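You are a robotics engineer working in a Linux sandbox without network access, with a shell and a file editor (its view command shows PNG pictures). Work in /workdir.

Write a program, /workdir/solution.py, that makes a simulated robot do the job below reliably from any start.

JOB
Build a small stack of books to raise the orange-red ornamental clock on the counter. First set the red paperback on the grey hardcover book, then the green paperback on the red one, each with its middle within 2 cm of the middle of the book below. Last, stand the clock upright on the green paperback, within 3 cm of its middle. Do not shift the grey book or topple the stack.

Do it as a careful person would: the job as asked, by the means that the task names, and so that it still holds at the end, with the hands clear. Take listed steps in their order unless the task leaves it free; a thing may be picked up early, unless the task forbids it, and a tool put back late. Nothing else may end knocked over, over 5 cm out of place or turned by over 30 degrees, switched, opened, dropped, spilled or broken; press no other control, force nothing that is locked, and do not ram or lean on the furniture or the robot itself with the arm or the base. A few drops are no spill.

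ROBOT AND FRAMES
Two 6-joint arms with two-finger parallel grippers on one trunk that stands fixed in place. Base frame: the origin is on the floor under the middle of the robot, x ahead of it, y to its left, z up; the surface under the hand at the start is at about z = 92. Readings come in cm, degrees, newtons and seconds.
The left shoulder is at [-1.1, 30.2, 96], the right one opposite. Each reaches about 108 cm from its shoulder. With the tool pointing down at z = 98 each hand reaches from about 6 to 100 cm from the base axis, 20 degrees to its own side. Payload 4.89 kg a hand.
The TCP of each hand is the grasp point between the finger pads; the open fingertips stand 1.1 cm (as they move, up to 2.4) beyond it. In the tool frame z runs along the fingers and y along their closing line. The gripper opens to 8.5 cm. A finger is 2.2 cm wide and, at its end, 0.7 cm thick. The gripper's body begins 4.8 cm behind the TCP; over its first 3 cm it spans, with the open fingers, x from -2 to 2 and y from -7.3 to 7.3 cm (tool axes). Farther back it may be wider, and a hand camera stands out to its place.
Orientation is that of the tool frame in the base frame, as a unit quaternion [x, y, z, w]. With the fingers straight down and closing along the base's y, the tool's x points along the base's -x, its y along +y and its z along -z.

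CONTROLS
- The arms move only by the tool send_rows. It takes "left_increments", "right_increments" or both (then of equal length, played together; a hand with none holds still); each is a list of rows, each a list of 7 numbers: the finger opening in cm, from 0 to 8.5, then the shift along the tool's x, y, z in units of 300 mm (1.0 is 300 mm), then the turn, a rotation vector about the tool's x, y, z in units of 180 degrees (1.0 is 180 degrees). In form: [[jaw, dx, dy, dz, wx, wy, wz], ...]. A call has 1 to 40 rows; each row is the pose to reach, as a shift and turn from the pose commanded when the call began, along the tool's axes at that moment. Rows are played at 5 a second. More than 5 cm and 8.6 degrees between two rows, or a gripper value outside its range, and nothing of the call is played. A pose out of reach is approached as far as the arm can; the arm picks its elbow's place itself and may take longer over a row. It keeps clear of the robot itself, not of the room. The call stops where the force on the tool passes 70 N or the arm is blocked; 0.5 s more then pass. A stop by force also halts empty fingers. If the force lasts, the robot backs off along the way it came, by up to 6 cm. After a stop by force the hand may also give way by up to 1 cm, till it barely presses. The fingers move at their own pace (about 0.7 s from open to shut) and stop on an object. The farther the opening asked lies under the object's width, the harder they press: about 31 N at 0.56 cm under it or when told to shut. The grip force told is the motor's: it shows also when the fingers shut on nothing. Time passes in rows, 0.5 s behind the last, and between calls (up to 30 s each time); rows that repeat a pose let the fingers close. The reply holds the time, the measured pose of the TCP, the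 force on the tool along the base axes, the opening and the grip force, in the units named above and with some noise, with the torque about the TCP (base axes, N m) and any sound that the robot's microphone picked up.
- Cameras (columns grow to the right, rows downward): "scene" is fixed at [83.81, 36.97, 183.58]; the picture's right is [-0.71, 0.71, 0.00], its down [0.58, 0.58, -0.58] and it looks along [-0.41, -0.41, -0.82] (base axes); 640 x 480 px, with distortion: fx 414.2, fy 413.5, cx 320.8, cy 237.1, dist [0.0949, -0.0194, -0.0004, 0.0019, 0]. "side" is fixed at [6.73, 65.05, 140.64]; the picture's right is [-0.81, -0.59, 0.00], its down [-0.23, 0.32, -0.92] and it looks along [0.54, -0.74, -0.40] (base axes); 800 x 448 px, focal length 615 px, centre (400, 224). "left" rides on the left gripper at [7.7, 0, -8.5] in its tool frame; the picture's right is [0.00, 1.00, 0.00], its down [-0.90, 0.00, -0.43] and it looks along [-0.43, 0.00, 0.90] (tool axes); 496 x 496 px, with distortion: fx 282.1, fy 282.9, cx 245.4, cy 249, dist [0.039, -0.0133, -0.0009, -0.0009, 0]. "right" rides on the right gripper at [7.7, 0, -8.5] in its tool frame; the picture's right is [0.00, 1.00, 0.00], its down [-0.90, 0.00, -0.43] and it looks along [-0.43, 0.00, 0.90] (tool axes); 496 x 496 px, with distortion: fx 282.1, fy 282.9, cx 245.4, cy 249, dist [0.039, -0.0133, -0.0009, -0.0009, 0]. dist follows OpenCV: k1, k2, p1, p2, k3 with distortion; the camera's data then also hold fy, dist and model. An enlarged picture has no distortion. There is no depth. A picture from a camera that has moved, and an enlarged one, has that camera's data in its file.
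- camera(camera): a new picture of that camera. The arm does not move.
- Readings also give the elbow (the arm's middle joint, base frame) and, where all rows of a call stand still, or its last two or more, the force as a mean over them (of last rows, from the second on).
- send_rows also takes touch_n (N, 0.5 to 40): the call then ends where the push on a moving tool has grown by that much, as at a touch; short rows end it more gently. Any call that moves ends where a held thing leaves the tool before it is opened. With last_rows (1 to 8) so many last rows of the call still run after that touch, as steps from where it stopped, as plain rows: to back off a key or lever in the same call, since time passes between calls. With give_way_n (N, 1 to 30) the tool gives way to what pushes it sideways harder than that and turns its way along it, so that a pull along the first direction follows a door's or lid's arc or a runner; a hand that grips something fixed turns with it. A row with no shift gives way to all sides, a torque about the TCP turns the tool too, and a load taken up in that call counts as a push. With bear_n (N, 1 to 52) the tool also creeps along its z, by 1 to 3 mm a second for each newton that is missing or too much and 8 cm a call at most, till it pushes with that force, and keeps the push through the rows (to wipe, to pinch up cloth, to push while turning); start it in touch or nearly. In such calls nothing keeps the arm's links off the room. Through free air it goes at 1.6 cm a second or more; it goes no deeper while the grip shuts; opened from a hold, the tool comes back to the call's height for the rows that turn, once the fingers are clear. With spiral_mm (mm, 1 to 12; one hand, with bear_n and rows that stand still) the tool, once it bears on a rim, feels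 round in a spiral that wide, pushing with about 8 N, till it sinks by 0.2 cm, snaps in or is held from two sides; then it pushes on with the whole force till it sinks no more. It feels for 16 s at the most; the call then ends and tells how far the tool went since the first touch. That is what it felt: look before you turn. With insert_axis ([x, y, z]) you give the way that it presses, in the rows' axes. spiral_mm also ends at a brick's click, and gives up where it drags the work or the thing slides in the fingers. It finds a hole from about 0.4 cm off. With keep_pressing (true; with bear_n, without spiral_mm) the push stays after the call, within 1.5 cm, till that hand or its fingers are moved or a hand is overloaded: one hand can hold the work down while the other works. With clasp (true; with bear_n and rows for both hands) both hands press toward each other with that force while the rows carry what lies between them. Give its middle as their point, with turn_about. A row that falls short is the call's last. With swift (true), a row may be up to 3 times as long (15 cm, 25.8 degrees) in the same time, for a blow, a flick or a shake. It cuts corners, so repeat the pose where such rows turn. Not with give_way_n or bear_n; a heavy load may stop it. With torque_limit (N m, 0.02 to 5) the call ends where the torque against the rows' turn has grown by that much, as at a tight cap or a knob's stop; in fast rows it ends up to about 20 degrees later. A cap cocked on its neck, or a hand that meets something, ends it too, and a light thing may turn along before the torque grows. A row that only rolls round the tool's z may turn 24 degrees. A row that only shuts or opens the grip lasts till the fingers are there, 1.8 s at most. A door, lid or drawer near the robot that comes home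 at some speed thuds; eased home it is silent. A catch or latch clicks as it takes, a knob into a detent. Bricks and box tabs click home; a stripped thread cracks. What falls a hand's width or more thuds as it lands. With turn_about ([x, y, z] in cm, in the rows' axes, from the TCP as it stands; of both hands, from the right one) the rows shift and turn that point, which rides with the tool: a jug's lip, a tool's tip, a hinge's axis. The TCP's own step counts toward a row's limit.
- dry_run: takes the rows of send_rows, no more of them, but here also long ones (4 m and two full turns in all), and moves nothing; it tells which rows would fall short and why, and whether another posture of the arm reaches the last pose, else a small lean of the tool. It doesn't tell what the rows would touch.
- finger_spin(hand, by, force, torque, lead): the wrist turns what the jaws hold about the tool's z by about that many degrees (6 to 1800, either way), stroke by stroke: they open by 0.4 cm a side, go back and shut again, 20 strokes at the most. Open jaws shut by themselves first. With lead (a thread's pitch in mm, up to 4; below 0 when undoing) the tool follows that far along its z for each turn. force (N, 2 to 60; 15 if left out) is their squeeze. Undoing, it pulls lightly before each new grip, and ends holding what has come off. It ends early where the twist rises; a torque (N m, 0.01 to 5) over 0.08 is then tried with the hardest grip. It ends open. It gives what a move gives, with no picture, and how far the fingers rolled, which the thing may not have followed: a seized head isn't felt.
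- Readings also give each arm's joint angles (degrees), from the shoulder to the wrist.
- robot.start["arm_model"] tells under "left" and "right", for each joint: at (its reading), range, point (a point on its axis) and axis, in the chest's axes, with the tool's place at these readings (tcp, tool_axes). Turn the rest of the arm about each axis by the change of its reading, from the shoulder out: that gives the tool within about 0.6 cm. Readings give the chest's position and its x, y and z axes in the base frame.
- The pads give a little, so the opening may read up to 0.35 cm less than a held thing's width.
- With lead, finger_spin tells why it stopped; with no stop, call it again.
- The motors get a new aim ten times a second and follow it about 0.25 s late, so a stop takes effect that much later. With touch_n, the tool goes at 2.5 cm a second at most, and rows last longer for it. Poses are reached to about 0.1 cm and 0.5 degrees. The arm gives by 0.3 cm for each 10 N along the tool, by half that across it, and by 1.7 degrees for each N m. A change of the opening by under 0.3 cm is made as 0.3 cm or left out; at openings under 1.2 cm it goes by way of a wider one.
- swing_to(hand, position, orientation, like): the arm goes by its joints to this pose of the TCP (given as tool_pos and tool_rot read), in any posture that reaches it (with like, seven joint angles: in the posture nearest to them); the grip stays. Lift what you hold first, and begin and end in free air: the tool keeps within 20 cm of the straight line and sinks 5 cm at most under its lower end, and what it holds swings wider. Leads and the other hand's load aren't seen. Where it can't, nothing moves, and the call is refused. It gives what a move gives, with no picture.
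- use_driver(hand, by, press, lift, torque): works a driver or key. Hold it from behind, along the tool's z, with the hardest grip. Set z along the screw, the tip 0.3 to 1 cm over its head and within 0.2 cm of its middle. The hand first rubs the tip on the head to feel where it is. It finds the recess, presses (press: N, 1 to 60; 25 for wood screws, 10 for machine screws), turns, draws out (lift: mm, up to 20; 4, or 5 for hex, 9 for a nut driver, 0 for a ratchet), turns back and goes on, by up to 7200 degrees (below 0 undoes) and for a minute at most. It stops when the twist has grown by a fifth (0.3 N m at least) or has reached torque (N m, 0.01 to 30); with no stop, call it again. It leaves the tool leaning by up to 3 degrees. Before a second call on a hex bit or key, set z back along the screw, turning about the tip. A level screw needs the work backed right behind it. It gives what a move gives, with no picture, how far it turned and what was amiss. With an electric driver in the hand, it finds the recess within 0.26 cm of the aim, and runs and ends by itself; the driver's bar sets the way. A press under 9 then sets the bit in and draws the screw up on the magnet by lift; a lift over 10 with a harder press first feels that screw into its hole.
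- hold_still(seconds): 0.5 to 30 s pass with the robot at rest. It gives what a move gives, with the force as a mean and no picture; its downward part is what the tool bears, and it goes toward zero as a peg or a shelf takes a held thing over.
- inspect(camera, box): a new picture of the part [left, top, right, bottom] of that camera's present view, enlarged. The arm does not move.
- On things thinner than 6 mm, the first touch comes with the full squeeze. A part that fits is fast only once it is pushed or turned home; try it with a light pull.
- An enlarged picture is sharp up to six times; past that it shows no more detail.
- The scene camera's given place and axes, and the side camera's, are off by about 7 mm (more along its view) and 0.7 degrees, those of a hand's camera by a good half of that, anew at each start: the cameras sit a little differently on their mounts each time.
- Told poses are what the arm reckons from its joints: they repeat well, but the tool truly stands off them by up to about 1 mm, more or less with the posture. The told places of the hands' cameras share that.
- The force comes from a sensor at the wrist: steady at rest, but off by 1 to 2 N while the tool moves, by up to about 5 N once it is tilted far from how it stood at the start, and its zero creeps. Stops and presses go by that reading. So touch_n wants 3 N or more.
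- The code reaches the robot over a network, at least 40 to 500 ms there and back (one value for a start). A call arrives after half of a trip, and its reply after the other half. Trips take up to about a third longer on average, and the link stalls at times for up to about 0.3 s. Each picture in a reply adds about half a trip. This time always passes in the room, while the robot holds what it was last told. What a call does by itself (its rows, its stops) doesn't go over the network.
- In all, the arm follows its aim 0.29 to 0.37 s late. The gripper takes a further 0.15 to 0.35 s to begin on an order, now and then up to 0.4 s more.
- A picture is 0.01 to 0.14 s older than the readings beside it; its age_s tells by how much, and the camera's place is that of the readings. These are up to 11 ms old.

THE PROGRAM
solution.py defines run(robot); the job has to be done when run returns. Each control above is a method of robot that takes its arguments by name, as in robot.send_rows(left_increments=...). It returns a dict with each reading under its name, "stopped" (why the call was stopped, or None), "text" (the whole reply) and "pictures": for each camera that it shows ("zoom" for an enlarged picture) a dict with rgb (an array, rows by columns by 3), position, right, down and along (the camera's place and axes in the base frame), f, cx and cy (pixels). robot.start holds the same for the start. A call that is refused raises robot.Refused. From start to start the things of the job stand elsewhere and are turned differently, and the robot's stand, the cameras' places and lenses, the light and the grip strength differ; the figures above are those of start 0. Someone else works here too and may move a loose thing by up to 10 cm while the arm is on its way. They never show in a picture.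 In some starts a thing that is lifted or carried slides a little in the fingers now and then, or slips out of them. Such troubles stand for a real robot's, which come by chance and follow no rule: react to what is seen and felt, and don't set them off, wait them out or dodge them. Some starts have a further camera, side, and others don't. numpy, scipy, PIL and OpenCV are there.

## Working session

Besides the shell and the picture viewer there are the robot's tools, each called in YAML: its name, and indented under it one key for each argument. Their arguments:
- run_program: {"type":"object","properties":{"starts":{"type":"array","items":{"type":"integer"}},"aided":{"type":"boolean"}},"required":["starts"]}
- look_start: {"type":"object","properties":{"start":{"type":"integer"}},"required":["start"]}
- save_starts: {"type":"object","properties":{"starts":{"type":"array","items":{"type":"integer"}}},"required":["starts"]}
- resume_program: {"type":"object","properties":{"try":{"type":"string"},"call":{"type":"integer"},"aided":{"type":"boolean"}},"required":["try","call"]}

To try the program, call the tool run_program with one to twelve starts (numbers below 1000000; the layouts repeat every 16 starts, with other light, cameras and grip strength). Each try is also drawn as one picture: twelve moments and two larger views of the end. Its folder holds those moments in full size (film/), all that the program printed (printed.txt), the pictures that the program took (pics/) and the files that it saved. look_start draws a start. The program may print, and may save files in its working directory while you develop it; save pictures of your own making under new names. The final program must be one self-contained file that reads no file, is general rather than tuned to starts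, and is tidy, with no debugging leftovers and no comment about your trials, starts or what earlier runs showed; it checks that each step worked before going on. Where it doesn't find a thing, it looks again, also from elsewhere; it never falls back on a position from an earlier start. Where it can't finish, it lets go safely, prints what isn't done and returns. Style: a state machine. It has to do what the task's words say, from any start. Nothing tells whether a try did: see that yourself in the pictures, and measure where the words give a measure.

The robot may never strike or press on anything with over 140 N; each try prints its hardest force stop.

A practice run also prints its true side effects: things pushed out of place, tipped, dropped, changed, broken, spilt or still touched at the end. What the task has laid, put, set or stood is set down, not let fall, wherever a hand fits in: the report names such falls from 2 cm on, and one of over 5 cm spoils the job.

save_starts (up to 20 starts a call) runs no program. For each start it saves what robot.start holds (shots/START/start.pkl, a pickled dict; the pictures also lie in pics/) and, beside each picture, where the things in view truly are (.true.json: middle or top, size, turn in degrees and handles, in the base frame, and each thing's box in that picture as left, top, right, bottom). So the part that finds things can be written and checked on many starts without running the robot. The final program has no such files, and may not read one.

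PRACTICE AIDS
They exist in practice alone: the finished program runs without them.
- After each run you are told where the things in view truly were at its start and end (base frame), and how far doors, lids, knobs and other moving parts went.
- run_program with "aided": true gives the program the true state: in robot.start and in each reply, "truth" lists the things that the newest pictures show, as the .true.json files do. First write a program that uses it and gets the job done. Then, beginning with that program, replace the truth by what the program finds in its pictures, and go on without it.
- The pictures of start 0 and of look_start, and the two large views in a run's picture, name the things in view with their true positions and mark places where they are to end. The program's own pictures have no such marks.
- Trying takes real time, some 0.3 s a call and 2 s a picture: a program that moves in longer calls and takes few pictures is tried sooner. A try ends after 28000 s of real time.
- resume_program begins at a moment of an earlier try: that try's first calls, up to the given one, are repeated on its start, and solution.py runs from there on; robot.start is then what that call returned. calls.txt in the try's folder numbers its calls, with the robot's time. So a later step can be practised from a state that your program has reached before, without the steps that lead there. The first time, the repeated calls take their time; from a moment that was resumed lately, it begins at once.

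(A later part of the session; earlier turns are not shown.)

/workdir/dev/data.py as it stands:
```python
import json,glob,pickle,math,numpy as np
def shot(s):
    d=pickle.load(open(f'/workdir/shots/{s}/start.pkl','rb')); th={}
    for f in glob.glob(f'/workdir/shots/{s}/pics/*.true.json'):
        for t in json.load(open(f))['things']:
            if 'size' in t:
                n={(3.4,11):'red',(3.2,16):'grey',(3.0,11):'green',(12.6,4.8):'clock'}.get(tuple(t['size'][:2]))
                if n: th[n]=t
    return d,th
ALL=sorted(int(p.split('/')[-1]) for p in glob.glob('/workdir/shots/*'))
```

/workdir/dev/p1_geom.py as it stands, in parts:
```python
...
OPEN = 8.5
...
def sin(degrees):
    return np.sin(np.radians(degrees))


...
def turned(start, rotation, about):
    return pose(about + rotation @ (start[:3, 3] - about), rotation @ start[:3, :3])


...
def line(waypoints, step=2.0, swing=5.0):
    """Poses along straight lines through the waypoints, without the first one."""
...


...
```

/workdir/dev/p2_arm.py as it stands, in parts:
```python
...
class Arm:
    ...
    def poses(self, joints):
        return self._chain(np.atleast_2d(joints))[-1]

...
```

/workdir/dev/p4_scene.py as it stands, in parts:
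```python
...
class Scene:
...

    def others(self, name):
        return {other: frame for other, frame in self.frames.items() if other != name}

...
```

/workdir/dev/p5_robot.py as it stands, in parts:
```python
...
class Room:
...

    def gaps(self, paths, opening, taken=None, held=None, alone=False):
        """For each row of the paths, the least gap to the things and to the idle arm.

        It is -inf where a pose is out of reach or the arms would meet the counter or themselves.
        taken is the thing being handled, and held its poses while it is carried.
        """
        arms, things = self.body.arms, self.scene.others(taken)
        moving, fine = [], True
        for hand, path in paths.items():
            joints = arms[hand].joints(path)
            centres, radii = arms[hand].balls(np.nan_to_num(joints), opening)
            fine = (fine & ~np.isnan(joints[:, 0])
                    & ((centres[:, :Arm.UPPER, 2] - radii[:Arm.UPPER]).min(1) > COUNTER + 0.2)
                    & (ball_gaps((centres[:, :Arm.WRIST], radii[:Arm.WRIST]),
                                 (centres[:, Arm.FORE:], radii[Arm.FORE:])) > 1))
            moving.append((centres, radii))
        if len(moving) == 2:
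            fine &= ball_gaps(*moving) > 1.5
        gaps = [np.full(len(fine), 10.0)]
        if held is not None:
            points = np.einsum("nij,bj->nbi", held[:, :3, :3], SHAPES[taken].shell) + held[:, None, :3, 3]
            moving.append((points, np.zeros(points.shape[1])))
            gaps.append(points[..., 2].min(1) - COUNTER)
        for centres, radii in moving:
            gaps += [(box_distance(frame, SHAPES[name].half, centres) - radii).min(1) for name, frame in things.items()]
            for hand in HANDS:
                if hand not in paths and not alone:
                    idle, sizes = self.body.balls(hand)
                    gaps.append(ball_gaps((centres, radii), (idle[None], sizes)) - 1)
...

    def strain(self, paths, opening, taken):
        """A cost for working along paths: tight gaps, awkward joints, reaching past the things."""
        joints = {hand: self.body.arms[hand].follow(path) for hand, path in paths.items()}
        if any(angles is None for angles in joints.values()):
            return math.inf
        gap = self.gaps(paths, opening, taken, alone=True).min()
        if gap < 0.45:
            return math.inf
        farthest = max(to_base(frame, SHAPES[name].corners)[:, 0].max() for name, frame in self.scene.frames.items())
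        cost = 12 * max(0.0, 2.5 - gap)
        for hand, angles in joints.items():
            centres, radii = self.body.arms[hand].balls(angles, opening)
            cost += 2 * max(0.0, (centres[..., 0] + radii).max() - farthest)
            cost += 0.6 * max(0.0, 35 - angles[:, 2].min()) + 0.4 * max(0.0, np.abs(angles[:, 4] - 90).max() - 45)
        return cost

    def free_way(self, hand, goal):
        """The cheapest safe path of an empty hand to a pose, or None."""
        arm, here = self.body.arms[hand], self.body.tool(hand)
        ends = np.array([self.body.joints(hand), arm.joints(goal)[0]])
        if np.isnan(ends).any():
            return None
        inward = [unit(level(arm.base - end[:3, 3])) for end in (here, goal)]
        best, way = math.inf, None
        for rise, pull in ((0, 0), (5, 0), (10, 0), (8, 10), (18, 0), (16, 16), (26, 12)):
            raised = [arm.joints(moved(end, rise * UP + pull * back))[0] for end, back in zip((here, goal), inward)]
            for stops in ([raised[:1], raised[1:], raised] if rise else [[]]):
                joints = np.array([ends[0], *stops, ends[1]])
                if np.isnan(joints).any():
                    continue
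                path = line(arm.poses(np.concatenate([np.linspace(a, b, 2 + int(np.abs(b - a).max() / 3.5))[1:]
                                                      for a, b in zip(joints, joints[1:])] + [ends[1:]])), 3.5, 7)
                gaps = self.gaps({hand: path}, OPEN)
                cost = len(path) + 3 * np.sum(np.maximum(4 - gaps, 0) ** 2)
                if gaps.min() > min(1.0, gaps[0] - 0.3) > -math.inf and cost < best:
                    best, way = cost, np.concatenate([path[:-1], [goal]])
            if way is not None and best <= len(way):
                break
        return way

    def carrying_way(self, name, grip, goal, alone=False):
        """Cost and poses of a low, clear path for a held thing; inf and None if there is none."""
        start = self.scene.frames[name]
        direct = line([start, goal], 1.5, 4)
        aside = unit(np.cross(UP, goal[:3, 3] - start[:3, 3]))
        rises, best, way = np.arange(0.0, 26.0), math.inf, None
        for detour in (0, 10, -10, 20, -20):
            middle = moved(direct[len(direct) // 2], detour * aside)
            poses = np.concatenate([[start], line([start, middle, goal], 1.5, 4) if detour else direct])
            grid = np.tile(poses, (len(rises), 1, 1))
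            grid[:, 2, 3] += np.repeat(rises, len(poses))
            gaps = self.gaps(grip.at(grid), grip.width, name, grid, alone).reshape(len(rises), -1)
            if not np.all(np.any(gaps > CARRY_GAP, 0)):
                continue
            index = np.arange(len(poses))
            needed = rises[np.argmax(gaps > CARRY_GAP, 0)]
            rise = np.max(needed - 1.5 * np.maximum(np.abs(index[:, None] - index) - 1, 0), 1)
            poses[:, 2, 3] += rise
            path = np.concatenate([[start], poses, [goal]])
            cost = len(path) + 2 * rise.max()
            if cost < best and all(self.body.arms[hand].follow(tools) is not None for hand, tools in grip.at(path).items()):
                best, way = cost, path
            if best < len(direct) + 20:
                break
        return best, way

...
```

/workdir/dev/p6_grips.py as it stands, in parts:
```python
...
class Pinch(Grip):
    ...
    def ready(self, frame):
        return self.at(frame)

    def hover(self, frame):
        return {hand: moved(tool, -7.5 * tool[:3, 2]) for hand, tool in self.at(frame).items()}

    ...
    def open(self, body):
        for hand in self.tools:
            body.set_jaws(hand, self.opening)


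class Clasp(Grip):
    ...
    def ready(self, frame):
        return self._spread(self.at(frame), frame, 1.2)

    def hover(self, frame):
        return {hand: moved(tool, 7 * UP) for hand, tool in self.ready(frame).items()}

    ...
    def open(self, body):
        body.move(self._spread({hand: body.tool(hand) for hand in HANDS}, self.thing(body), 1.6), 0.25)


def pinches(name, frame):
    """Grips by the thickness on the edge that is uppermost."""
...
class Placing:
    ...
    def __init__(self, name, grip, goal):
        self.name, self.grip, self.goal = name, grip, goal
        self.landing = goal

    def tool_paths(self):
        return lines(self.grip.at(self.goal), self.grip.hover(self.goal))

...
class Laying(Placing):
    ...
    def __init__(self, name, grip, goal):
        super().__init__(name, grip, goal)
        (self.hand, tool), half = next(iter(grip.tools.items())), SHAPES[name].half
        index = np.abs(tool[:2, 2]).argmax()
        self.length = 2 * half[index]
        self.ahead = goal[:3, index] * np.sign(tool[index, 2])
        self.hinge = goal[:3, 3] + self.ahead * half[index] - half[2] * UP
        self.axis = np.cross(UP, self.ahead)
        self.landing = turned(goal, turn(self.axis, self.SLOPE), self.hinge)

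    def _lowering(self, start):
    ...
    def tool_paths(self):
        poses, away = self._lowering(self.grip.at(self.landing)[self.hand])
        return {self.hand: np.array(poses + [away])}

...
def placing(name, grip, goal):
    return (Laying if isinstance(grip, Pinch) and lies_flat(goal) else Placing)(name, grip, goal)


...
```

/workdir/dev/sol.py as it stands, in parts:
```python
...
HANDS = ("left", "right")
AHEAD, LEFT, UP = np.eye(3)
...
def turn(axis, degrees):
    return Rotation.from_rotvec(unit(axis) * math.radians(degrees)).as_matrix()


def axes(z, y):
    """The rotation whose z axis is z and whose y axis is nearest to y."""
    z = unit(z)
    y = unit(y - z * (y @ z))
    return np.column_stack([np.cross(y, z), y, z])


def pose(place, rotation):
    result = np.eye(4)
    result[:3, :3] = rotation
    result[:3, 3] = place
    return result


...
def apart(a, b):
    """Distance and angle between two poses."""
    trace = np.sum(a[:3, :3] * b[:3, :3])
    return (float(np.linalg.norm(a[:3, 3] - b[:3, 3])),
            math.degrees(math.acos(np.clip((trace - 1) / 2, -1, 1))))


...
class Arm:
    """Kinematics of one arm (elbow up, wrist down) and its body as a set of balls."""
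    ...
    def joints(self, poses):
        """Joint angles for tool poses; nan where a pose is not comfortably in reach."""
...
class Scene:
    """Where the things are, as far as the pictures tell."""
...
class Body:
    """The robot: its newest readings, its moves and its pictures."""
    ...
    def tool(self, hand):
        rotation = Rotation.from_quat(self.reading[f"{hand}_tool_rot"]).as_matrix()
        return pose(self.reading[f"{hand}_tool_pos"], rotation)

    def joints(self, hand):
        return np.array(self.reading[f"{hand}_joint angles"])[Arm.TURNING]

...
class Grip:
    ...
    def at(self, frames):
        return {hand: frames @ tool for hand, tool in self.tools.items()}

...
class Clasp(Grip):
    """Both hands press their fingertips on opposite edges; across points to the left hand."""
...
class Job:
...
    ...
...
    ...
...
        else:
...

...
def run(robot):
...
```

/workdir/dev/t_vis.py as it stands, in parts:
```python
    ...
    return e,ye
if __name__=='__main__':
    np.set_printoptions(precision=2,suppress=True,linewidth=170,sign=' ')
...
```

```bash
    """A thing's pose on a top, over the middle of under and spun against its length."""
    length = turn(UP, spin) @ unit(level(under[:3, 0]))
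    half = SHAPES[name].half
    if name == "clock":
        return pose(level(under[:3, 3]) + (top + half[0]) * UP, axes(np.cross(UP, length), length))
    return pose(level(under[:3, 3]) + (top + half[2]) * UP, axes(flip * UP, flip * np.cross(UP, length)))
E
python3 - <<'E'
s=open('/workdir/dev/p1_geom.py').read()
s=s.replace("import itertools\n","import enum\nimport itertools\n")
s=s.replace("OPEN = 8.5\n","OPEN = 8.5\nCARRY_GAP = 2.0\n")
s=s.replace('''def box_distance(''','''def lines(starts, goals, step=2.0):
    """Straight paths of equal length for one or both hands."""
    gaps = [apart(starts[hand], goal) for hand, goal in goals.items()]
    count = max(1, *(math.ceil(max(distance / step, rotation / 5)) for distance, rotation in gaps))
    return {hand: between(starts[hand], goal, count) for hand, goal in goals.items()}


def ball_gaps(a, b):
    """For each row, the least gap between two sets of balls given as (centres, radii)."""
    squares = (np.sum(a[0] ** 2, -1)[:, :, None] + np.sum(b[0] ** 2, -1)[:, None]
               - 2 * a[0] @ b[0].transpose(0, 2, 1))
    return (np.sqrt(np.maximum(squares, 0)) - a[1][:, None] - b[1]).min((1, 2))


def box_distance(''')
a=s.index('def line(waypoints'); b=s.index('def lines(')
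s=s[:a]+'''def between(a, b, count):
    """Evenly spaced poses from a to b, without a."""
    share = np.arange(1, count + 1)[:, None] / count
    vector = Rotation.from_matrix(a[:3, :3].T @ b[:3, :3]).as_rotvec()
    poses = np.tile(np.eye(4), (count, 1, 1))
    poses[:, :3, :3] = a[:3, :3] @ Rotation.from_rotvec(share * vector).as_matrix()
    poses[:, :3, 3] = a[:3, 3] + share * (b[:3, 3] - a[:3, 3])
    return poses


def line(waypoints, step=2.0, swing=5.0):
    """Poses along straight lines through the waypoints, without the first one."""
    parts = []
    for a, b in zip(waypoints, waypoints[1:]):
        distance, rotation = apart(a, b)
        parts.append(between(a, b, max(1, math.ceil(distance / step), math.ceil(rotation / swing))))
    return np.concatenate(parts)


'''+s[b:]
s+='''

def camera_pose(eye, target, roll):
    """The tool pose at which its camera looks from eye at target, rolled about that line."""
    along = unit(target - eye)
    right = turn(along, roll) @ unit(np.cross(along, UP))
    rotation = np.column_stack([right, np.cross(along, right), along]) @ CAMERA_AXES.T
    return pose(eye - rotation @ CAMERA_PLACE, rotation)
'''
s=s.replace("CAMERA_AXES = np.column_stack([[0, 1, 0], [-0.9016, 0, -0.4326], [-0.4326, 0, 0.9016]])","CAMERA_AXES = np.column_stack([[0, 1, 0], [-0.90158, 0, -0.43261], [-0.43261, 0, 0.90158]])")
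open('/workdir/dev/p1_geom.py','w').write(s)
s=open('/workdir/dev/p2_arm.py').read()
s=s.replace("    TURNING = [0, 1, 3, 4, 5, 6]\n","    TURNING = [0, 1, 3, 4, 5, 6]\n    WRIST, FORE, UPPER = 21, 32, 41  # the first ball of each of these parts\n")
open('/workdir/dev/p2_arm.py','w').write(s)
s=open('/workdir/dev/p3_vision.py').read()
s=s.replace("""        points, runs, owners = [], [], []
""","""        lattice = np.array(list(itertools.product(*(np.linspace(-1, 1, 2 + int(h / 1.3)) for h in self.half))))
        self.shell = self.half * lattice[np.abs(lattice).max(1) == 1]
        points, runs, owners = [], [], []
""")
open('/workdir/dev/p3_vision.py','w').write(s)
E
cat > p7_job.py <<'E'


# ----------------------------------------------------------------------------------------- job

STEPS = (("red", "grey", 2.0), ("green", "red", 2.0), ("clock", "green", 3.0))
TITLES = {"red": "the red paperback", "green": "the green paperback",
          "grey": "the grey hardcover", "clock": "the clock"}
MOST_TRIES = 6


class State(enum.Enum):
    LOOK = enum.auto()
    FIND = enum.auto()
    CHOOSE = enum.auto()
    APPROACH = enum.auto()
    GRASP = enum.auto()
    CARRY = enum.auto()
    SET_DOWN = enum.auto()
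    RELEASE = enum.auto()
    RECOVER = enum.auto()
    FINISH = enum.auto()


class Job:
    """The state machine: each state is the method of its name, which returns the next state."""

    def __init__(self, robot):
        self.body, self.scene = Body(robot), Scene()
        self.room = Room(self.body, self.scene)
        self.first_seen = {}
        self.tries = dict.fromkeys(SHAPES, 0)
        self.setbacks = self.looks = 0
        self.lookouts = self._lookouts()
        self.name = self.below = self.grip = self.way_up = None
        self.holding = False

    def run(self):
        self._see(self.body.views(self.body.reading["pictures"]))
        state = State.CHOOSE
        while state:
            try:
                state = getattr(self, state.name.lower())()
            except (Setback, self.body.robot.Refused) as trouble:
                print(f"{state.name}: {trouble}")
                self.setbacks += 1
                state = State.RECOVER if self.setbacks < 12 else State.FINISH

    # States

    def look(self):
        self._see(self.body.look())
        return State.CHOOSE

    def find(self):
        """Take a hand's camera to the next place from which a missing thing may show."""
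        for hand, target, offset in self.lookouts:
            if self._watch(hand, target, offset):
                return State.LOOK
        print("not found: " + ", ".join(TITLES[name] for name in SHAPES if name not in self.scene.frames))
        return State.FINISH

    def choose(self):
        """Plan the first step that is not done, after clearing away what lies on its things."""
        if len(self.scene.frames) < len(SHAPES):
            return State.FIND
        self.lookouts = self._lookouts()
        for name, below, allowed in STEPS:
            settled = self.scene.loads(name) or self.tries[name] >= MOST_TRIES - 2
            if self.scene.offset(name, below) > allowed * (0.9 if settled else 0.65):
                break
        else:
            return State.FINISH
        loads = [load for load in self.scene.loads(below) + self.scene.loads(name) if load != name]
        if loads:
            name, below = max(loads, key=lambda load: self.scene.frames[load][2, 3]), None
        if self.tries[name] >= MOST_TRIES:
            return State.FINISH
        self.name, self.below = name, below
        self._plan()
        return State.APPROACH

    def approach(self):
        """Hover over the thing and see that it is still where the grip was planned for."""
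        planned = self.scene.frames[self.name]
        for hand in HANDS:
            if hand not in self.grip.tools:
                self._watch_stack(hand)
        self._travel(self.grip.hover(planned), self.grip.opening)
        self._see(self.body.look())
        self.looks += 1
        if len(self.scene.frames) == len(SHAPES):
            distance, rotation = apart(planned, self.scene.frames[self.name])
            if distance < 1.5 and rotation < 6:
                return State.GRASP
        if self.looks > 4:
            raise Setback(f"{TITLES[self.name]} shows in a new place each time")
        return State.CHOOSE

    def grasp(self):
        frame = self.scene.frames[self.name]
        self.tries[self.name] += 1
        self.looks = 0
        self.body.move(self.grip.hover(frame))
        ready = self.grip.ready(frame)
        self.body.move(ready, 0.5, touch_n=5)
        if self.body.shortfall(ready) > 0.7:
            raise Setback(f"the fingers met something on their way to {TITLES[self.name]}")
        self.holding = True
        self.grip.close(self.body, frame)
        if not self.grip.holds(self.body):
            raise Setback(f"the grip missed {TITLES[self.name]}")
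        self.scene.frames[self.name] = self.grip.thing(self.body)
        return State.CARRY

    def carry(self):
        """Take the thing a stretch nearer to its goal, then see how it sits in the grip."""
        above = moved(self._placing().landing, (CARRY_GAP + 0.5) * UP)
        _, path = self.room.carrying_way(self.name, self.grip, above)
        if path is None:
            raise Setback(f"there is no clear way for {TITLES[self.name]}")
        self._take_along(path if len(path) < 24 else path[:len(path) // 2 + 2])
        self._see(self.body.look())
        self.looks += 1
        if self.looks > 10 or (self.below and self.below not in self.scene.frames):
            raise Setback(f"the place for {TITLES[self.name]} does not show steadily")
        above = moved(self._placing().landing, (CARRY_GAP + 0.5) * UP)
        distance, rotation = apart(self.scene.frames[self.name], above)
        return State.SET_DOWN if distance < 1.5 and rotation < 5 else State.CARRY

    def set_down(self):
        self.looks = 0
        landing = self._placing().landing
        self._take_along([self.scene.frames[self.name], moved(landing, CARRY_GAP * UP)])
        if not self._lower(CARRY_GAP + 1.2) or apart(self.scene.frames[self.name], landing)[0] > CARRY_GAP + 0.5:
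            raise Setback(f"{TITLES[self.name]} did not touch down where it should")
        return State.RELEASE

    def release(self):
        placing = self._placing()
        self.holding = False
        self.scene.frames[self.name] = placing.goal
        if placing.release(self.body):
            raise Setback(f"a hand was stopped while it let go of {TITLES[self.name]}")
        for hand in HANDS:
            self._watch_stack(hand)
        return State.LOOK

    def recover(self):
        self._let_go()
        self._see(self.body.look())
        for hand in HANDS:
            self._watch_stack(hand)
        return State.LOOK

    def finish(self):
        """Leave the hands empty and clear, and tell what is not done."""
        try:
            if self.holding:
                self._let_go()
        except self.body.robot.Refused as refusal:
            print(f"the hands could not withdraw: {refusal}")
        for name, below, allowed in STEPS:
            offset = self.scene.offset(name, below)
            if offset <= allowed:
                print(f"done: {TITLES[name]} is on {TITLES[below]}, {offset:.1f} cm from its middle")
            else:
                print(f"not done: {TITLES[name]} is not on the middle of {TITLES[below]}")

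    # Looking

    def _see(self, views):
        held = self.name if self.holding else None
        if held:
            frame = self.grip.thing(self.body)
            across = frame[:3, :3] @ self.grip.across
            fit = Fit(held, frame, views, self.scene.others(held), 2.5, Fit.HELD, axes(across, frame[:3, :3] @ np.ones(3)))
            if fit.quality > Scene.FOUND:
                frame = fit.frame
                self.grip.note(self.body, frame)
            self.scene.frames[held] = frame
        self.scene.update(views, held)
        for name, frame in self.scene.frames.items():
            self.first_seen.setdefault(name, frame)

    def _lookouts(self):
        for ahead, aside in ((55, 10), (55, 45), (55, 85), (75, 15), (45, 110)):
            for hand, side in (("right", -1), ("left", 1)):
                yield hand, np.array([ahead, side * aside, COUNTER]), np.array([-20, side * (30 - aside) / 3, 42])

    def _watch(self, hand, target, offset):
        """Point a hand's camera at a target; tells whether it got there."""
        goal = self.room.lookout(hand, target, offset)
        if goal is not None and apart(self.body.tool(hand), goal)[0] < 6:
            return True
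        way = None if goal is None else self.room.free_way(hand, goal)
        if way is None:
            return False
        self.body.jaws[hand] = OPEN
        if self.body.play({hand: way}):
            raise Setback(f"the {hand} hand was stopped on its way")
        return True

    def _watch_stack(self, hand):
        if "grey" in self.scene.frames:
            target = self.scene.frames["grey"][:3, 3] + 6 * UP
            side = self.body.arms[hand].side
            any(self._watch(hand, target, np.array([-4, side * aside, high])) for aside, high in ((30, 24), (28, 34)))

    # Planning

    def _placing(self, grip=None, way_up=None):
        if self.below:
            under = self.scene.frames[self.below]
            top = SHAPES[self.below].top(under)
        else:
            under, top = pose(self.first_seen[self.name][:3, 3], np.eye(3)), COUNTER
        return placing(self.name, grip or self.grip, goal_pose(self.name, under, top, *(way_up or self.way_up)))

    def _plan(self):
        """Choose the grip and the way up at the goal that suit the arms best."""
        name, frame = self.name, self.scene.frames[self.name]
        spins = (0, 18, -18, 35, -35) if name == "clock" else (0, 30, -30, 90)
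        ways_up = [(half + spin, flip) for spin in spins for half in (0, 180) for flip in (1, -1)[:1 + (name != "clock")]]
        taking = []
        for grip in itertools.chain(pinches(name, frame), clasps(name, frame)):
            hover = grip.hover(frame)
            cost = grip.cost + self.room.strain(lines(hover, grip.ready(frame), 2.5), grip.opening, name)
            if cost < math.inf:
                swing = max(np.nan_to_num(np.abs(self.body.arms[hand].joints(tool) - self.body.joints(hand)), nan=1e6).max()
                            for hand, tool in hover.items())
                taking.append((cost + 0.05 * swing, grip))
        options = []
        for cost, grip in sorted(taking, key=lambda option: option[0])[:12]:
            for way_up in ways_up:
                placing = self._placing(grip, way_up)
                askew = 0 if name == "clock" else 60 * abs(sin(way_up[0]))
                options.append((cost + askew + 0.15 * apart(frame, placing.landing)[1]
                                + self.room.strain(placing.tool_paths(), grip.opening, name), grip, way_up))
        for cost, grip, way_up in sorted(options, key=lambda option: option[0])[:15]:
            above = moved(self._placing(grip, way_up).landing, (CARRY_GAP + 0.5) * UP)
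            if cost < 1e4 and self.room.carrying_way(name, grip, above, alone=True)[1] is not None:
                self.grip, self.way_up = grip, way_up
                return
        raise Setback(f"no grip on {TITLES[name]} is in reach and clear")

    # Moving

    def _travel(self, goals, opening):
        """Bring empty hands to their goals one after the other, in an order that is clear."""
        goals = dict(goals)
        while goals:
            ways = ((hand, self.room.free_way(hand, goal)) for hand, goal in goals.items())
            hand, way = next(((hand, way) for hand, way in ways if way is not None), (None, None))
            if hand is None:
                raise Setback("there is no clear way for the hands")
            self.body.jaws[hand] = opening
            if self.body.play({hand: way}) or self.body.shortfall({hand: goals.pop(hand)}) > 1.5:
                raise Setback(f"the {hand} hand did not get to its place")

    def _take_along(self, waypoints):
        path = line(waypoints, self.grip.STEP, self.grip.SWING)
        for first in range(0, len(path), self.grip.ROWS):
            stopped = self.grip.play(self.body, path[first:first + self.grip.ROWS])
            self.scene.frames[self.name] = self.grip.thing(self.body)
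            if not self.grip.holds(self.body):
                raise Setback(f"{TITLES[self.name]} left the grip")
            if stopped:
                raise Setback(f"carrying {TITLES[self.name]} was stopped: {stopped}")

    def _lower(self, depth):
        """Lower the held thing by up to depth; tells whether it touched down."""
        frame = self.grip.thing(self.body)
        stopped = self.grip.play(self.body, line([frame, moved(frame, -depth * UP)], 0.2), touch_n=4)
        self.scene.frames[self.name] = self.grip.thing(self.body)
        return bool(stopped)

    def _let_go(self):
        """Set down what is still held on whatever is under it, and draw the hands up."""
        if self.holding and self.grip.holds(self.body):
            self._lower(SHAPES[self.name].bottom(self.grip.thing(self.body)) - COUNTER + 1.5)
        if self.holding:
            self.holding = False
            self.grip.open(self.body)
        low = {hand: self.body.tool(hand) for hand in HANDS if self.body.tool(hand)[2, 3] < COUNTER + 24}
        if low:
            self.body.move({hand: moved(tool, 8 * UP) for hand, tool in low.items()}, 1.0)


def run(robot):
    Job(robot).run()
E
sed -i 's/    FREE = (50, 50, 20, 40, 40, 200)/    FREE = (50, 50, 20, 40, 40, 200)\n    HELD = (2, 2, 0.1, 1, 1, 15)/' p3_vision.py
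cat > tail_dev.py <<'E'


import time as _time
_TRUTH = {}
def _truth(r):
    t = r.get('truth') or []
    for x in t:
        if 'size' in x:
            n = {(3.4,11):'red',(3.2,16):'grey',(3.0,11):'green',(12.6,4.8):'clock'}.get(tuple(x['size'][:2]))
            if n: _TRUTH[n] = x
class _Spy:
    def __init__(s, robot):
        s._r = robot; s.start = robot.start; s.Refused = robot.Refused; s.n = 0; _TRUTH.clear(); _truth(robot.start)
    def __getattr__(s, k):
        f = getattr(s._r, k)
        def g(**a):
            r = f(**a); s.n += 1; _truth(r)
            if k != 'camera':
                hs = [h for h in HANDS if h + '_increments' in a]
                ex = [l for l in r['text'].split('\n') if l and not l.startswith(('left_', 'right_', 't:', 'chest', 'stopped'))]
                print(f"  #{s.n} t{r['t']} rows {len(a[hs[0] + '_increments']) if hs else ''}", *(f"{h[0]}{r[h + '_tool_pos']} F{r[h + '_force']} w{r[h + '_grip_width']}" for h in hs), (r['stopped'] or '')[:110], ex or '')
            return r
        return g
_FITS = {}
_fit0 = Fit.__init__
def _fit(s, name, *a, **k):
    _fit0(s, name, *a, **k); _FITS[id(s.frame)] = s
Fit.__init__ = _fit
_see0 = Job._see
def _see(s, views):
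    t0 = _time.process_time(); _FITS.clear(); _see0(s, views); out = []
    for n in SHAPES:
        F = s.scene.frames.get(n)
        if F is None: out.append(f'{n} MISSING best {max([f.quality for f in _FITS.values() if f.shape is SHAPES[n]], default=0):.2f}'); continue
        f = _FITS.get(id(F)); q = f'q{f.quality:.2f}/{f.seen:.0f}' if f else 'kept(%s)' % ','.join(f'{f.quality:.2f}/{f.seen:.0f}' for f in _FITS.values() if f.shape is SHAPES[n])
        e = ' e(%.1f %.1f %.1f)' % tuple(F[:3, 3] - _TRUTH[n]['centre']) if n in _TRUTH else ''
        out.append('%s (%.1f %.1f %.1f) s%.0f %s%s' % (n, *F[:3, 3], slant(F), q, e))
    print(f'  see #{s.body.robot.n} {_time.process_time() - t0:.1f}s', ' | '.join(out))
    if s.holding: print('     in hand', *(np.round(t[:3, 3], 1) for t in s.grip.tools.values()), *(np.round(t[:3, 2], 2) for t in s.grip.tools.values()))
Job._see = _see
def _wrap(n):
    f = getattr(Job, n)
    def g(s):
        t0 = _time.process_time(); print(n.upper(), s.name); r = f(s)
        if n == 'choose' and r == State.APPROACH:
            print('   plan %.1fs' % (_time.process_time() - t0), s.name, s.below, type(s.grip).__name__, list(s.grip.tools), 'cost', s.grip.cost, s.way_up, *(np.round(t[:3, 2], 2) for t in s.grip.at(s.scene.frames[s.name]).values()))
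        return r
    setattr(Job, n, g)
for _s in State: _wrap(_s.name.lower())
def run(robot):
    Job(_Spy(robot)).run()
E
cat > mk.sh <<'E'
#!/bin/sh
cd /workdir/dev
cat p1_geom.py p2_arm.py p3_vision.py p4_scene.py p5_robot.py p6_grips.py p7_job.py > sol.py
cat sol.py tail_dev.py > soldev.py
if [ "$1" = final ]; then cp sol.py ../solution.py; else cp soldev.py ../solution.py; fi
E
chmod +x mk.sh; ./mk.sh; python3 -c "
import sol
from data import *
d,_=shot(0); a=sol.Arm('left',d); c,r=a.balls([[0,0,90,90,90,0]],8.5); print(len(r)); print(list(enumerate(r)))"
```

```text
[[-170.0, 170.0], [-95.0, 112.0], [0.0, 0.0], [2.0, 164.0], [-66.0, 273.0], [-170.0, 170.0], [-175.0, 175.0]] [[-170.0, 170.0], [-95.0, 112.0], [0.0, 0.0], [2.0, 164.0], [-66.0, 273.0], [-170.0, 170.0], [-175.0, 175.0]]
dict_keys(['position', 'right', 'down', 'along', 'f', 'cx', 'cy', 'fy', 'dist', 'model', 'age_s', 'rgb'])
55
[(0, np.float64(0.55)), (1, np.float64(0.55)), (2, np.float64(0.55)), (3, np.float64(0.55)), (4, np.float64(0.55)), (5, np.float64(0.55)), (6, np.float64(0.55)), (7, np.float64(0.55)), (8, np.float64(0.55)), (9, np.float64(0.55)), (10, np.float64(0.55)), (11, np.float64(0.55)), (12, np.float64(1.7)), (13, np.float64(1.9)), (14, np.float64(1.7)), (15, np.float64(1.9)), (16, np.float64(2.6)), (17, np.float64(4.0)), (18, np.float64(2.4)), (19, np.float64(2.2)), (20, np.float64(2.0)), (21, np.float64(4.2)), (22, np.float64(4.2)), (23, np.float64(4.2)), (24, np.float64(4.2)), (25, np.float64(4.2)), (26, np.float64(4.2)), (27, np.float64(4.2)), (28, np.float64(4.3)), (29, np.float64(4.3)), (30, np.float64(4.3)), (31, np.float64(4.3)), (32, np.float64(4.2)), (33, np.float64(4.2)), (34, np.float64(4.2)), (35, np.float64(4.2)), (36, np.float64(4.2)), (37, np.float64(4.2)), (38, np.float64(4.2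)), (39, np.float64(4.2)), (40, np.float64(4.2)), (41, np.float64(6.0)), (42, np.float64(6.0)), (43, np.float64(6.0)), (44, np.float64(5.5)), (45, np.float64(5.5)), (46, np.float64(5.5)), (47, np.float64(5.5)), (48, np.float64(5.5)), (49, np.float64(5.5)), (50, np.float64(5.5)), (51, np.float64(5.5)), (52, np.float64(6.3)), (53, np.float64(6.3)), (54, np.float64(6.3))]
```

```bash
cd /workdir/dev
cat > mock.py <<'E'
import sys,time,numpy as np,math
import sol
from sol import *
from data import shot
class Mock:
    class Refused(Exception): pass
    def __init__(s,d):
        s.start=d; s.r={k:v for k,v in d.items() if k!='pictures'}; s.arms={h:Arm(h,d) for h in HANDS}; s.rows=0; s.calls=0; s.job=None
    def T(s,h): return pose(s.r[h+'_tool_pos'],Rotation.from_quat(s.r[h+'_tool_rot']).as_matrix())
    def send_rows(s,touch_n=None,**k):
        s.r=dict(s.r); s.r['stopped']=None; s.calls+=1
        for key,rows in k.items():
            h=key.split('_')[0]; T0=s.T(h); prev=np.eye(4); assert 1<=len(rows)<=40
            if touch_n==4: rows=rows[:10]; s.r['stopped']='touch'
            for r in rows:
                D=pose(np.array(r[1:4])*30,Rotation.from_rotvec(np.array(r[4:])*math.pi).as_matrix()); d,a=apart(prev,D); prev=D
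                assert d<5 and a<8.6,(d,a)
                q=s.arms[h].joints(T0@D)[0]
                if np.isnan(q).any(): print('   !! out of comfort',h,(T0@D)[:3,3].round(1))
                else: s.r[h+'_joint angles']=list(np.insert(q,2,0))
            T=T0@D; s.r[h+'_tool_pos']=list(T[:3,3]); s.r[h+'_tool_rot']=list(Rotation.from_matrix(T[:3,:3]).as_quat())
            s.r[h+'_grip_width']=rows[-1][0] or s.job.grip.width
        s.rows+=len(rows)
        return s.r
def truth_frames(th):
    F={}
    for n,t in th.items():
        R=turn(UP,t['yaw'])
        if n=='red': R=R@axes(AHEAD,-LEFT)
        if n=='clock': R=R@axes(LEFT,AHEAD)
        if R[2,0]<-0.5: R=R@turn(UP,180)
        F[n]=pose(t['centre'],R)
    return F
Body.look=lambda s:[]
Body.views=lambda s,p:[]
Scene.update=lambda s,v,held=None:None
Clasp._squeeze=lambda s,b:26
def go(s,edit=None,verbose=True):
    d,th=shot(s); m=Mock(d); j=Job(m); m.job=j; j.scene.frames=truth_frames(th)
    if edit: edit(j.scene.frames)
    p0=j._plan
    def plan():
        t=time.time(); p0()
        print(f'  plan {time.time()-t:.1f}s',j.name,j.below,type(j.grip).__name__,list(j.grip.tools),'cost',j.grip.cost,j.way_up,*(np.round(t[:3,2],2) for t in j.grip.at(j.scene.frames[j.name]).values()),'land',*(np.round(t[:3,2],2) for t in j.grip.at(j._placing().landing).values()))
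    j._plan=plan
    t=time.time(); j.run(); print(s,'rows',m.rows,'calls',m.calls,f'{time.time()-t:.1f}s',flush=True)
if __name__=='__main__':
    for s in sys.argv[1:]: go(int(s))
E
python3 mock.py 0 1 2 3 4 5 7 8 9 10 11 12 13 14 15 2>&1 | grep -v '^done'
```

```text
  plan 0.3s red grey Pinch ['right'] cost 0.0 (90, 1) [ 0.  0. -1.] land [ 0.    0.82 -0.57]
Traceback (most recent call last):
  File "/workdir/dev/mock.py", line 48, in <module>
    for s in sys.argv[1:]: go(int(s))
                           ~~^^^^^^^^
  File "/workdir/dev/mock.py", line 46, in go
    t=time.time(); j.run(); print(s,'rows',m.rows,'calls',m.calls,f'{time.time()-t:.1f}s',flush=True)
                   ~~~~~^^
  File "/workdir/dev/sol.py", line 1174, in run
    state = getattr(self, state.name.lower())()
  File "/workdir/dev/sol.py", line 1220, in approach
    self._travel(self.grip.hover(planned), self.grip.opening)
    ~~~~~~~~~~~~^^^^^^^^^^^^^^^^^^^^^^^^^^^^^^^^^^^^^^^^^^^^^
  File "/workdir/dev/sol.py", line 1389, in _travel
    if self.body.play({hand: way}) or self.body.shortfall({hand: goals.pop(hand)}) > 1.5:
       ~~~~~~~~~~~~~~^^^^^^^^^^^^^
  File "/workdir/dev/sol.py", line 806, in play
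    self.reading = self.robot.send_rows(**rows, **options)
                   ~~~~~~~~~~~~~~~~~~~~^^^^^^^^^^^^^^^^^^^
  File "/workdir/dev/mock.py", line 17, in send_rows
    assert d<5 and a<8.6,(d,a)
           ^^^^^^^^^^^^^
AssertionError: (3.4134800728127246, 9.473684210526335)
```

```bash
cd /workdir/dev
python3 - <<'E'
s=open('p5_robot.py').read()
old=s[s.index("                path = line(arm.poses("):s.index("                gaps = self.gaps({hand: path}, OPEN)")]
new='''                legs = [np.linspace(a, b, 2 + int(np.abs(b - a).max() / 3.5))[1:-1] for a, b in zip(joints, joints[1:])]
                path = line([here, *arm.poses(np.concatenate(legs)), goal], 3.5, 7)
'''
s=s.replace(old,new).replace("best, way = cost, np.concatenate([path[:-1], [goal]])","best, way = cost, path")
s=s.replace("[1:-1] for a, b in zip(joints, joints[1:])]","[1:] for a, b in zip(joints, joints[1:])]").replace("*arm.poses(np.concatenate(legs)), goal]","*arm.poses(np.concatenate(legs))[:-1], goal]")
open('p5_robot.py','w').write(s)
E
./mk.sh
cat > t1.py <<'E'
from mock import *
np.set_printoptions(precision=1,suppress=True,linewidth=150)
d,th=shot(0); m=Mock(d); j=Job(m); m.job=j; j.scene.frames=truth_frames(th); j.name='red'; j.below='grey'
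F=j.scene.frames['red']
for g in pinches('red',F):
    if g.cost or 'left' in g.tools: continue
    print('take',j.room.strain(lines(g.hover(F),g.ready(F)),7.5,'red'), j.body.arms['right'].joints(g.ready(F)['right']))
    for w in [(0,1),(0,-1),(180,1),(180,-1)]:
        p=j._placing(g,w); P=p.tool_paths()['right']
        print(w,P[0,:3,3],P[0,:3,2],j.body.arms['right'].joints(P[[0,-2]]),j.room.gaps({'right':P},7.5,'red',alone=True),apart(F,p.landing))
E
python3 t1.py
```

```text
take 0.0 [[ -9.6  -2.9 102.3  99.4  90.   80.4]]
(0, 1) [ 45.5   1.  105.7] [ 0.8  0.  -0.6] [[ 48.9  10.6 119.  172.8 128.1 123.4]
 [ 54.2   9.4 124.6 168.9 128.4 131.7]] [6.1 5.  4.4 3.7 3.  2.4 1.7 1.3 1.  0.8 0.6 0.3 0.1 1.4 8.6] (37.61119343622929, 55.00000000000001)
(0, -1) [ 45.5   1.  105.7] [ 0.8  0.  -0.6] [[ 48.9  10.6 119.  172.8 128.1 -56.6]
 [ 54.2   9.4 124.6 168.9 128.4 -48.3]] [6.1 5.  4.4 3.7 3.  2.4 1.7 1.3 1.  0.8 0.6 0.3 0.1 1.4 8.6] (37.61119343622929, 180.0)
(180, 1) [ 52.1   1.  105.7] [-0.8  0.  -0.6] [[ 23.3  49.9  34.   31.2  71.1 -76.1]
 [ 21.9  59.5  21.3  32.9  73.4 -75.5]] [ 6.1  5.   4.4  3.7  3.   2.4  1.7  1.3  1.   0.8  0.6  0.3  0.1  1.4 -inf] (38.32519878941193, 180.0)
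(180, -1) [ 52.1   1.  105.7] [-0.8  0.  -0.6] [[ 23.3  49.9  34.   31.2  71.1 103.9]
 [ 21.9  59.5  21.3  32.9  73.4 104.5]] [ 6.1  5.   4.4  3.7  3.   2.4  1.7  1.3  1.   0.8  0.6  0.3  0.1  1.4 -inf] (38.32519878941193, 55.00000000000001)
take 0.0 [[ -9.6  -2.9 102.3  99.4  90.  -99.6]]
(0, 1) [ 45.5   1.  105.7] [ 0.8  0.  -0.6] [[ 48.9  10.6 119.  172.8 128.1 -56.6]
 [ 54.2   9.4 124.6 168.9 128.4 -48.3]] [6.1 5.  4.4 3.7 3.  2.4 1.7 1.3 1.  0.8 0.6 0.3 0.1 1.4 8.6] (37.61119343622929, 55.00000000000001)
(0, -1) [ 45.5   1.  105.7] [ 0.8  0.  -0.6] [[ 48.9  10.6 119.  172.8 128.1 123.4]
 [ 54.2   9.4 124.6 168.9 128.4 131.7]] [6.1 5.  4.4 3.7 3.  2.4 1.7 1.3 1.  0.8 0.6 0.3 0.1 1.4 8.6] (37.61119343622929, 180.0)
(180, 1) [ 52.1   1.  105.7] [-0.8  0.  -0.6] [[ 23.3  49.9  34.   31.2  71.1 103.9]
 [ 21.9  59.5  21.3  32.9  73.4 104.5]] [ 6.1  5.   4.4  3.7  3.   2.4  1.7  1.3  1.   0.8  0.6  0.3  0.1  1.4 -inf] (38.32519878941193, 180.0)
(180, -1) [ 52.1   1.  105.7] [-0.8  0.  -0.6] [[ 23.3  49.9  34.   31.2  71.1 -76.1]
 [ 21.9  59.5  21.3  32.9  73.4 -75.5]] [ 6.1  5.   4.4  3.7  3.   2.4  1.7  1.3  1.   0.8  0.6  0.3  0.1  1.4 -inf] (38.32519878941193, 55.00000000000001)
```

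```bash
cd /workdir/dev
python3 - <<'E'
s=open('p5_robot.py').read()
s=s.replace("def gaps(self, paths, opening, taken=None, held=None, alone=False):","def gaps(self, paths, opening, spared=(), held=None, alone=False):")
s=s.replace("        taken is the thing being handled, and held its poses while it is carried.\n","        The spared things may be touched; held has the poses of the first one while it is carried.\n")
s=s.replace("        arms, things = self.body.arms, self.scene.others(taken)\n        moving, fine = [], True\n","        arms, things = self.body.arms, self.scene.others(*spared)\n        moving, fine = [], True\n")
s=s.replace("SHAPES[taken].shell","SHAPES[spared[0]].shell")
s=s.replace("def strain(self, paths, opening, taken):","def strain(self, paths, opening, spared):").replace("self.gaps(paths, opening, taken, alone=True)","self.gaps(paths, opening, spared, alone=True)")
s=s.replace("grip.width, name, grid, alone)","grip.width, [name], grid, alone)")
open('p5_robot.py','w').write(s)
s=open('p4_scene.py').read()
s=s.replace('''    def others(self, name):
        return {other: frame for other, frame in self.frames.items() if other != name}''','''    def others(self, *names):
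        return {other: frame for other, frame in self.frames.items() if other not in names}''')
open('p4_scene.py','w').write(s)
s=open('p6_grips.py').read()
s=s.replace("        self.landing = goal\n","        self.landing, self.opening = goal, grip.opening\n")
s=s.replace("        self.landing = turned(goal, turn(self.axis, self.SLOPE), self.hinge)\n","        self.landing, self.opening = turned(goal, turn(self.axis, self.SLOPE), self.hinge), self.OPENING\n")
open('p6_grips.py','w').write(s)
s=open('p7_job.py').read()
s=s.replace("grip.ready(frame), 2.5), grip.opening, name)","grip.ready(frame), 2.5), grip.opening, [name])")
s=s.replace("self.room.strain(placing.tool_paths(), grip.opening, name)","self.room.strain(placing.tool_paths(), placing.opening, [name, self.below])")
s=s.replace("60 * abs(sin(way_up[0]))","120 * abs(sin(way_up[0]))")
open('p7_job.py','w').write(s)
E
./mk.sh; python3 mock.py 0 1 2 3 4 5 7 8 9 10 11 12 13 14 15 2>&1 | grep -v '^done'
```

```text
  plan 0.3s red grey Pinch ['right'] cost 0.0 (0, 1) [ 0.  0. -1.] land [ 0.82  0.   -0.57]
  plan 0.3s green red Clasp ['left', 'right'] cost 10.0 (0, 1) [-0.17  0.01 -0.98] [ 0.5  -0.02 -0.87] land [-0.17 -0.   -0.98] [ 0.5   0.   -0.87]
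  plan 0.2s clock green Pinch ['right'] cost 0.0 (35, 1) [ 0.  0. -1.] land [ 0.  0. -1.]
0 rows 498 calls 42 1.5s
  plan 0.3s red grey Pinch ['right'] cost 0.0 (0, 1) [ 0.  0. -1.] land [ 0.82  0.   -0.57]
  plan 0.3s green red Clasp ['left', 'right'] cost 10.0 (0, 1) [-0.17  0.01 -0.98] [ 0.5  -0.02 -0.87] land [-0.17 -0.   -0.98] [ 0.5   0.   -0.87]
  plan 0.2s clock green Pinch ['right'] cost 0.0 (35, 1) [ 0.  0. -1.] land [ 0.  0. -1.]
1 rows 509 calls 43 1.5s
CHOOSE: no grip on the red paperback is in reach and clear
CHOOSE: no grip on the red paperback is in reach and clear
CHOOSE: no grip on the red paperback is in reach and clear
CHOOSE: no grip on the red paperback is in reach and clear
CHOOSE: no grip on the red paperback is in reach and clear
CHOOSE: no grip on the red paperback is in reach and clear
CHOOSE: no grip on the red paperback is in reach and clear
CHOOSE: no grip on the red paperback is in reach and clear
CHOOSE: no grip on the red paperback is in reach and clear
CHOOSE: no grip on the red paperback is in reach and clear
CHOOSE: no grip on the red paperback is in reach and clear
CHOOSE: no grip on the red paperback is in reach and clear
not done: the red paperback is not on the middle of the grey hardcover
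not done: the green paperback is not on the middle of the red paperback
not done: the clock is not on the middle of the green paperback
2 rows 34 calls 2 0.3s
  plan 0.3s red grey Pinch ['right'] cost 0.0 (0, 1) [ 0.  0. -1.] land [ 0.82  0.   -0.57]
  plan 0.3s green red Clasp ['left', 'right'] cost 10.0 (0, 1) [-0.17  0.01 -0.98] [ 0.5  -0.02 -0.87] land [-0.17 -0.   -0.98] [ 0.5   0.   -0.87]
  plan 0.1s clock green Pinch ['right'] cost 9.600000000000001 (35, 1) [ 0.13  0.39 -0.91] land [ 0.33  0.23 -0.91]
3 rows 514 calls 43 1.4s
  plan 0.3s red grey Pinch ['left'] cost 0.0 (0, 1) [ 0.  0. -1.] land [ 0.82  0.   -0.57]
  plan 0.2s green red Clasp ['left', 'right'] cost 5.0 (0, 1) [-0.02 -0.5  -0.87] [ 0.01  0.34 -0.94] land [ 0.   -0.5  -0.87] [-0.    0.34 -0.94]
  plan 0.1s clock green Pinch ['right'] cost 14.4 (35, 1) [ 0.18  0.56 -0.81] land [ 0.48  0.34 -0.81]
4 rows 564 calls 43 1.3s
  plan 0.4s red grey Pinch ['right'] cost 0.0 (0, 1) [ 0.  0. -1.] land [ 0.82  0.   -0.57]
  plan 0.3s green red Clasp ['left', 'right'] cost 10.0 (0, 1) [-0.17  0.01 -0.98] [ 0.5  -0.02 -0.87] land [-0.17 -0.   -0.98] [ 0.5   0.   -0.87]
  plan 0.1s clock green Pinch ['right'] cost 9.600000000000001 (35, 1) [ 0.13  0.39 -0.91] land [ 0.33  0.23 -0.91]
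5 rows 529 calls 42 1.5s
  plan 0.3s red grey Pinch ['right'] cost 0.0 (0, 1) [ 0.  0. -1.] land [ 0.82  0.   -0.57]
  plan 0.3s green red Clasp ['left', 'right'] cost 5.0 (0, 1) [-0.02 -0.5  -0.87] [ 0.01  0.34 -0.94] land [ 0.   -0.5  -0.87] [-0.    0.34 -0.94]
  plan 0.7s clock green Pinch ['right'] cost 0.0 (145, 1) [ 0.  0. -1.] land [ 0.  0. -1.]
7 rows 573 calls 42 1.9s
  plan 0.3s red grey Pinch ['right'] cost 0.0 (0, 1) [ 0.  0. -1.] land [ 0.82  0.   -0.57]
  plan 0.3s green red Clasp ['left', 'right'] cost 10.0 (0, 1) [-0.17  0.01 -0.98] [ 0.5  -0.02 -0.87] land [-0.17 -0.   -0.98] [ 0.5   0.   -0.87]
  plan 0.2s clock green Pinch ['right'] cost 4.800000000000001 (35, 1) [ 0.06  0.2  -0.98] land [ 0.17  0.12 -0.98]
8 rows 521 calls 42 1.5s
  plan 0.3s red grey Pinch ['right'] cost 0.0 (0, 1) [ 0.  0. -1.] land [ 0.82  0.   -0.57]
  plan 0.3s green red Clasp ['left', 'right'] cost 5.0 (0, 1) [-0.02 -0.5  -0.87] [ 0.01  0.34 -0.94] land [ 0.   -0.5  -0.87] [-0.    0.34 -0.94]
  plan 0.2s clock green Pinch ['right'] cost 0.0 (35, 1) [ 0.  0. -1.] land [ 0.  0. -1.]
9 rows 571 calls 44 1.4s
  plan 0.3s red grey Pinch ['right'] cost 0.0 (0, 1) [ 0.  0. -1.] land [ 0.82  0.   -0.57]
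  plan 0.3s green red Clasp ['left', 'right'] cost 10.0 (0, 1) [-0.17  0.01 -0.98] [ 0.5  -0.02 -0.87] land [-0.17 -0.   -0.98] [ 0.5   0.   -0.87]
  plan 0.2s clock green Pinch ['right'] cost 0.0 (35, 1) [ 0.  0. -1.] land [ 0.  0. -1.]
10 rows 516 calls 42 1.7s
  plan 0.3s red grey Pinch ['right'] cost 0.0 (0, 1) [ 0.  0. -1.] land [ 0.82  0.   -0.57]
  plan 0.3s green red Clasp ['left', 'right'] cost 5.0 (0, 1) [-0.02 -0.5  -0.87] [ 0.01  0.34 -0.94] land [ 0.   -0.5  -0.87] [-0.    0.34 -0.94]
  plan 0.7s clock green Pinch ['right'] cost 0.0 (145, 1) [ 0.  0. -1.] land [ 0.  0. -1.]
11 rows 567 calls 43 2.1s
  plan 0.4s red grey Pinch ['right'] cost 0.0 (0, 1) [ 0.  0. -1.] land [ 0.82  0.   -0.57]
  plan 0.3s green red Clasp ['left', 'right'] cost 10.0 (0, 1) [-0.17  0.01 -0.98] [ 0.5  -0.02 -0.87] land [-0.17 -0.   -0.98] [ 0.5   0.   -0.87]
  plan 0.2s clock green Pinch ['right'] cost 0.0 (35, 1) [ 0.  0. -1.] land [ 0.  0. -1.]
12 rows 516 calls 42 1.6s
  plan 0.3s red grey Pinch ['right'] cost 0.0 (0, 1) [ 0.  0. -1.] land [ 0.82  0.   -0.57]
  plan 0.3s green red Clasp ['left', 'right'] cost 5.0 (0, 1) [-0.02 -0.5  -0.87] [ 0.01  0.34 -0.94] land [ 0.   -0.5  -0.87] [-0.    0.34 -0.94]
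  plan 0.7s clock green Pinch ['right'] cost 0.0 (145, 1) [ 0.  0. -1.] land [ 0.  0. -1.]
13 rows 532 calls 42 1.9s
  plan 0.3s red grey Pinch ['right'] cost 0.0 (0, 1) [ 0.  0. -1.] land [ 0.82  0.   -0.57]
  plan 0.3s green red Clasp ['left', 'right'] cost 5.0 (0, 1) [-0.02 -0.5  -0.87] [ 0.01  0.34 -0.94] land [ 0.   -0.5  -0.87] [-0.    0.34 -0.94]
  plan 0.2s clock green Pinch ['right'] cost 0.0 (35, 1) [ 0.  0. -1.] land [ 0.  0. -1.]
14 rows 537 calls 41 1.5s
  plan 0.4s red grey Pinch ['right'] cost 0.0 (0, 1) [ 0.  0. -1.] land [ 0.82  0.   -0.57]
  plan 0.3s green red Clasp ['left', 'right'] cost 10.0 (0, 1) [-0.17  0.01 -0.98] [ 0.5  -0.02 -0.87] land [-0.17 -0.   -0.98] [ 0.5   0.   -0.87]
  plan 0.2s clock green Pinch ['right'] cost 0.0 (35, 1) [ 0.  0. -1.] land [ 0.  0. -1.]
15 rows 513 calls 42 1.6s
```

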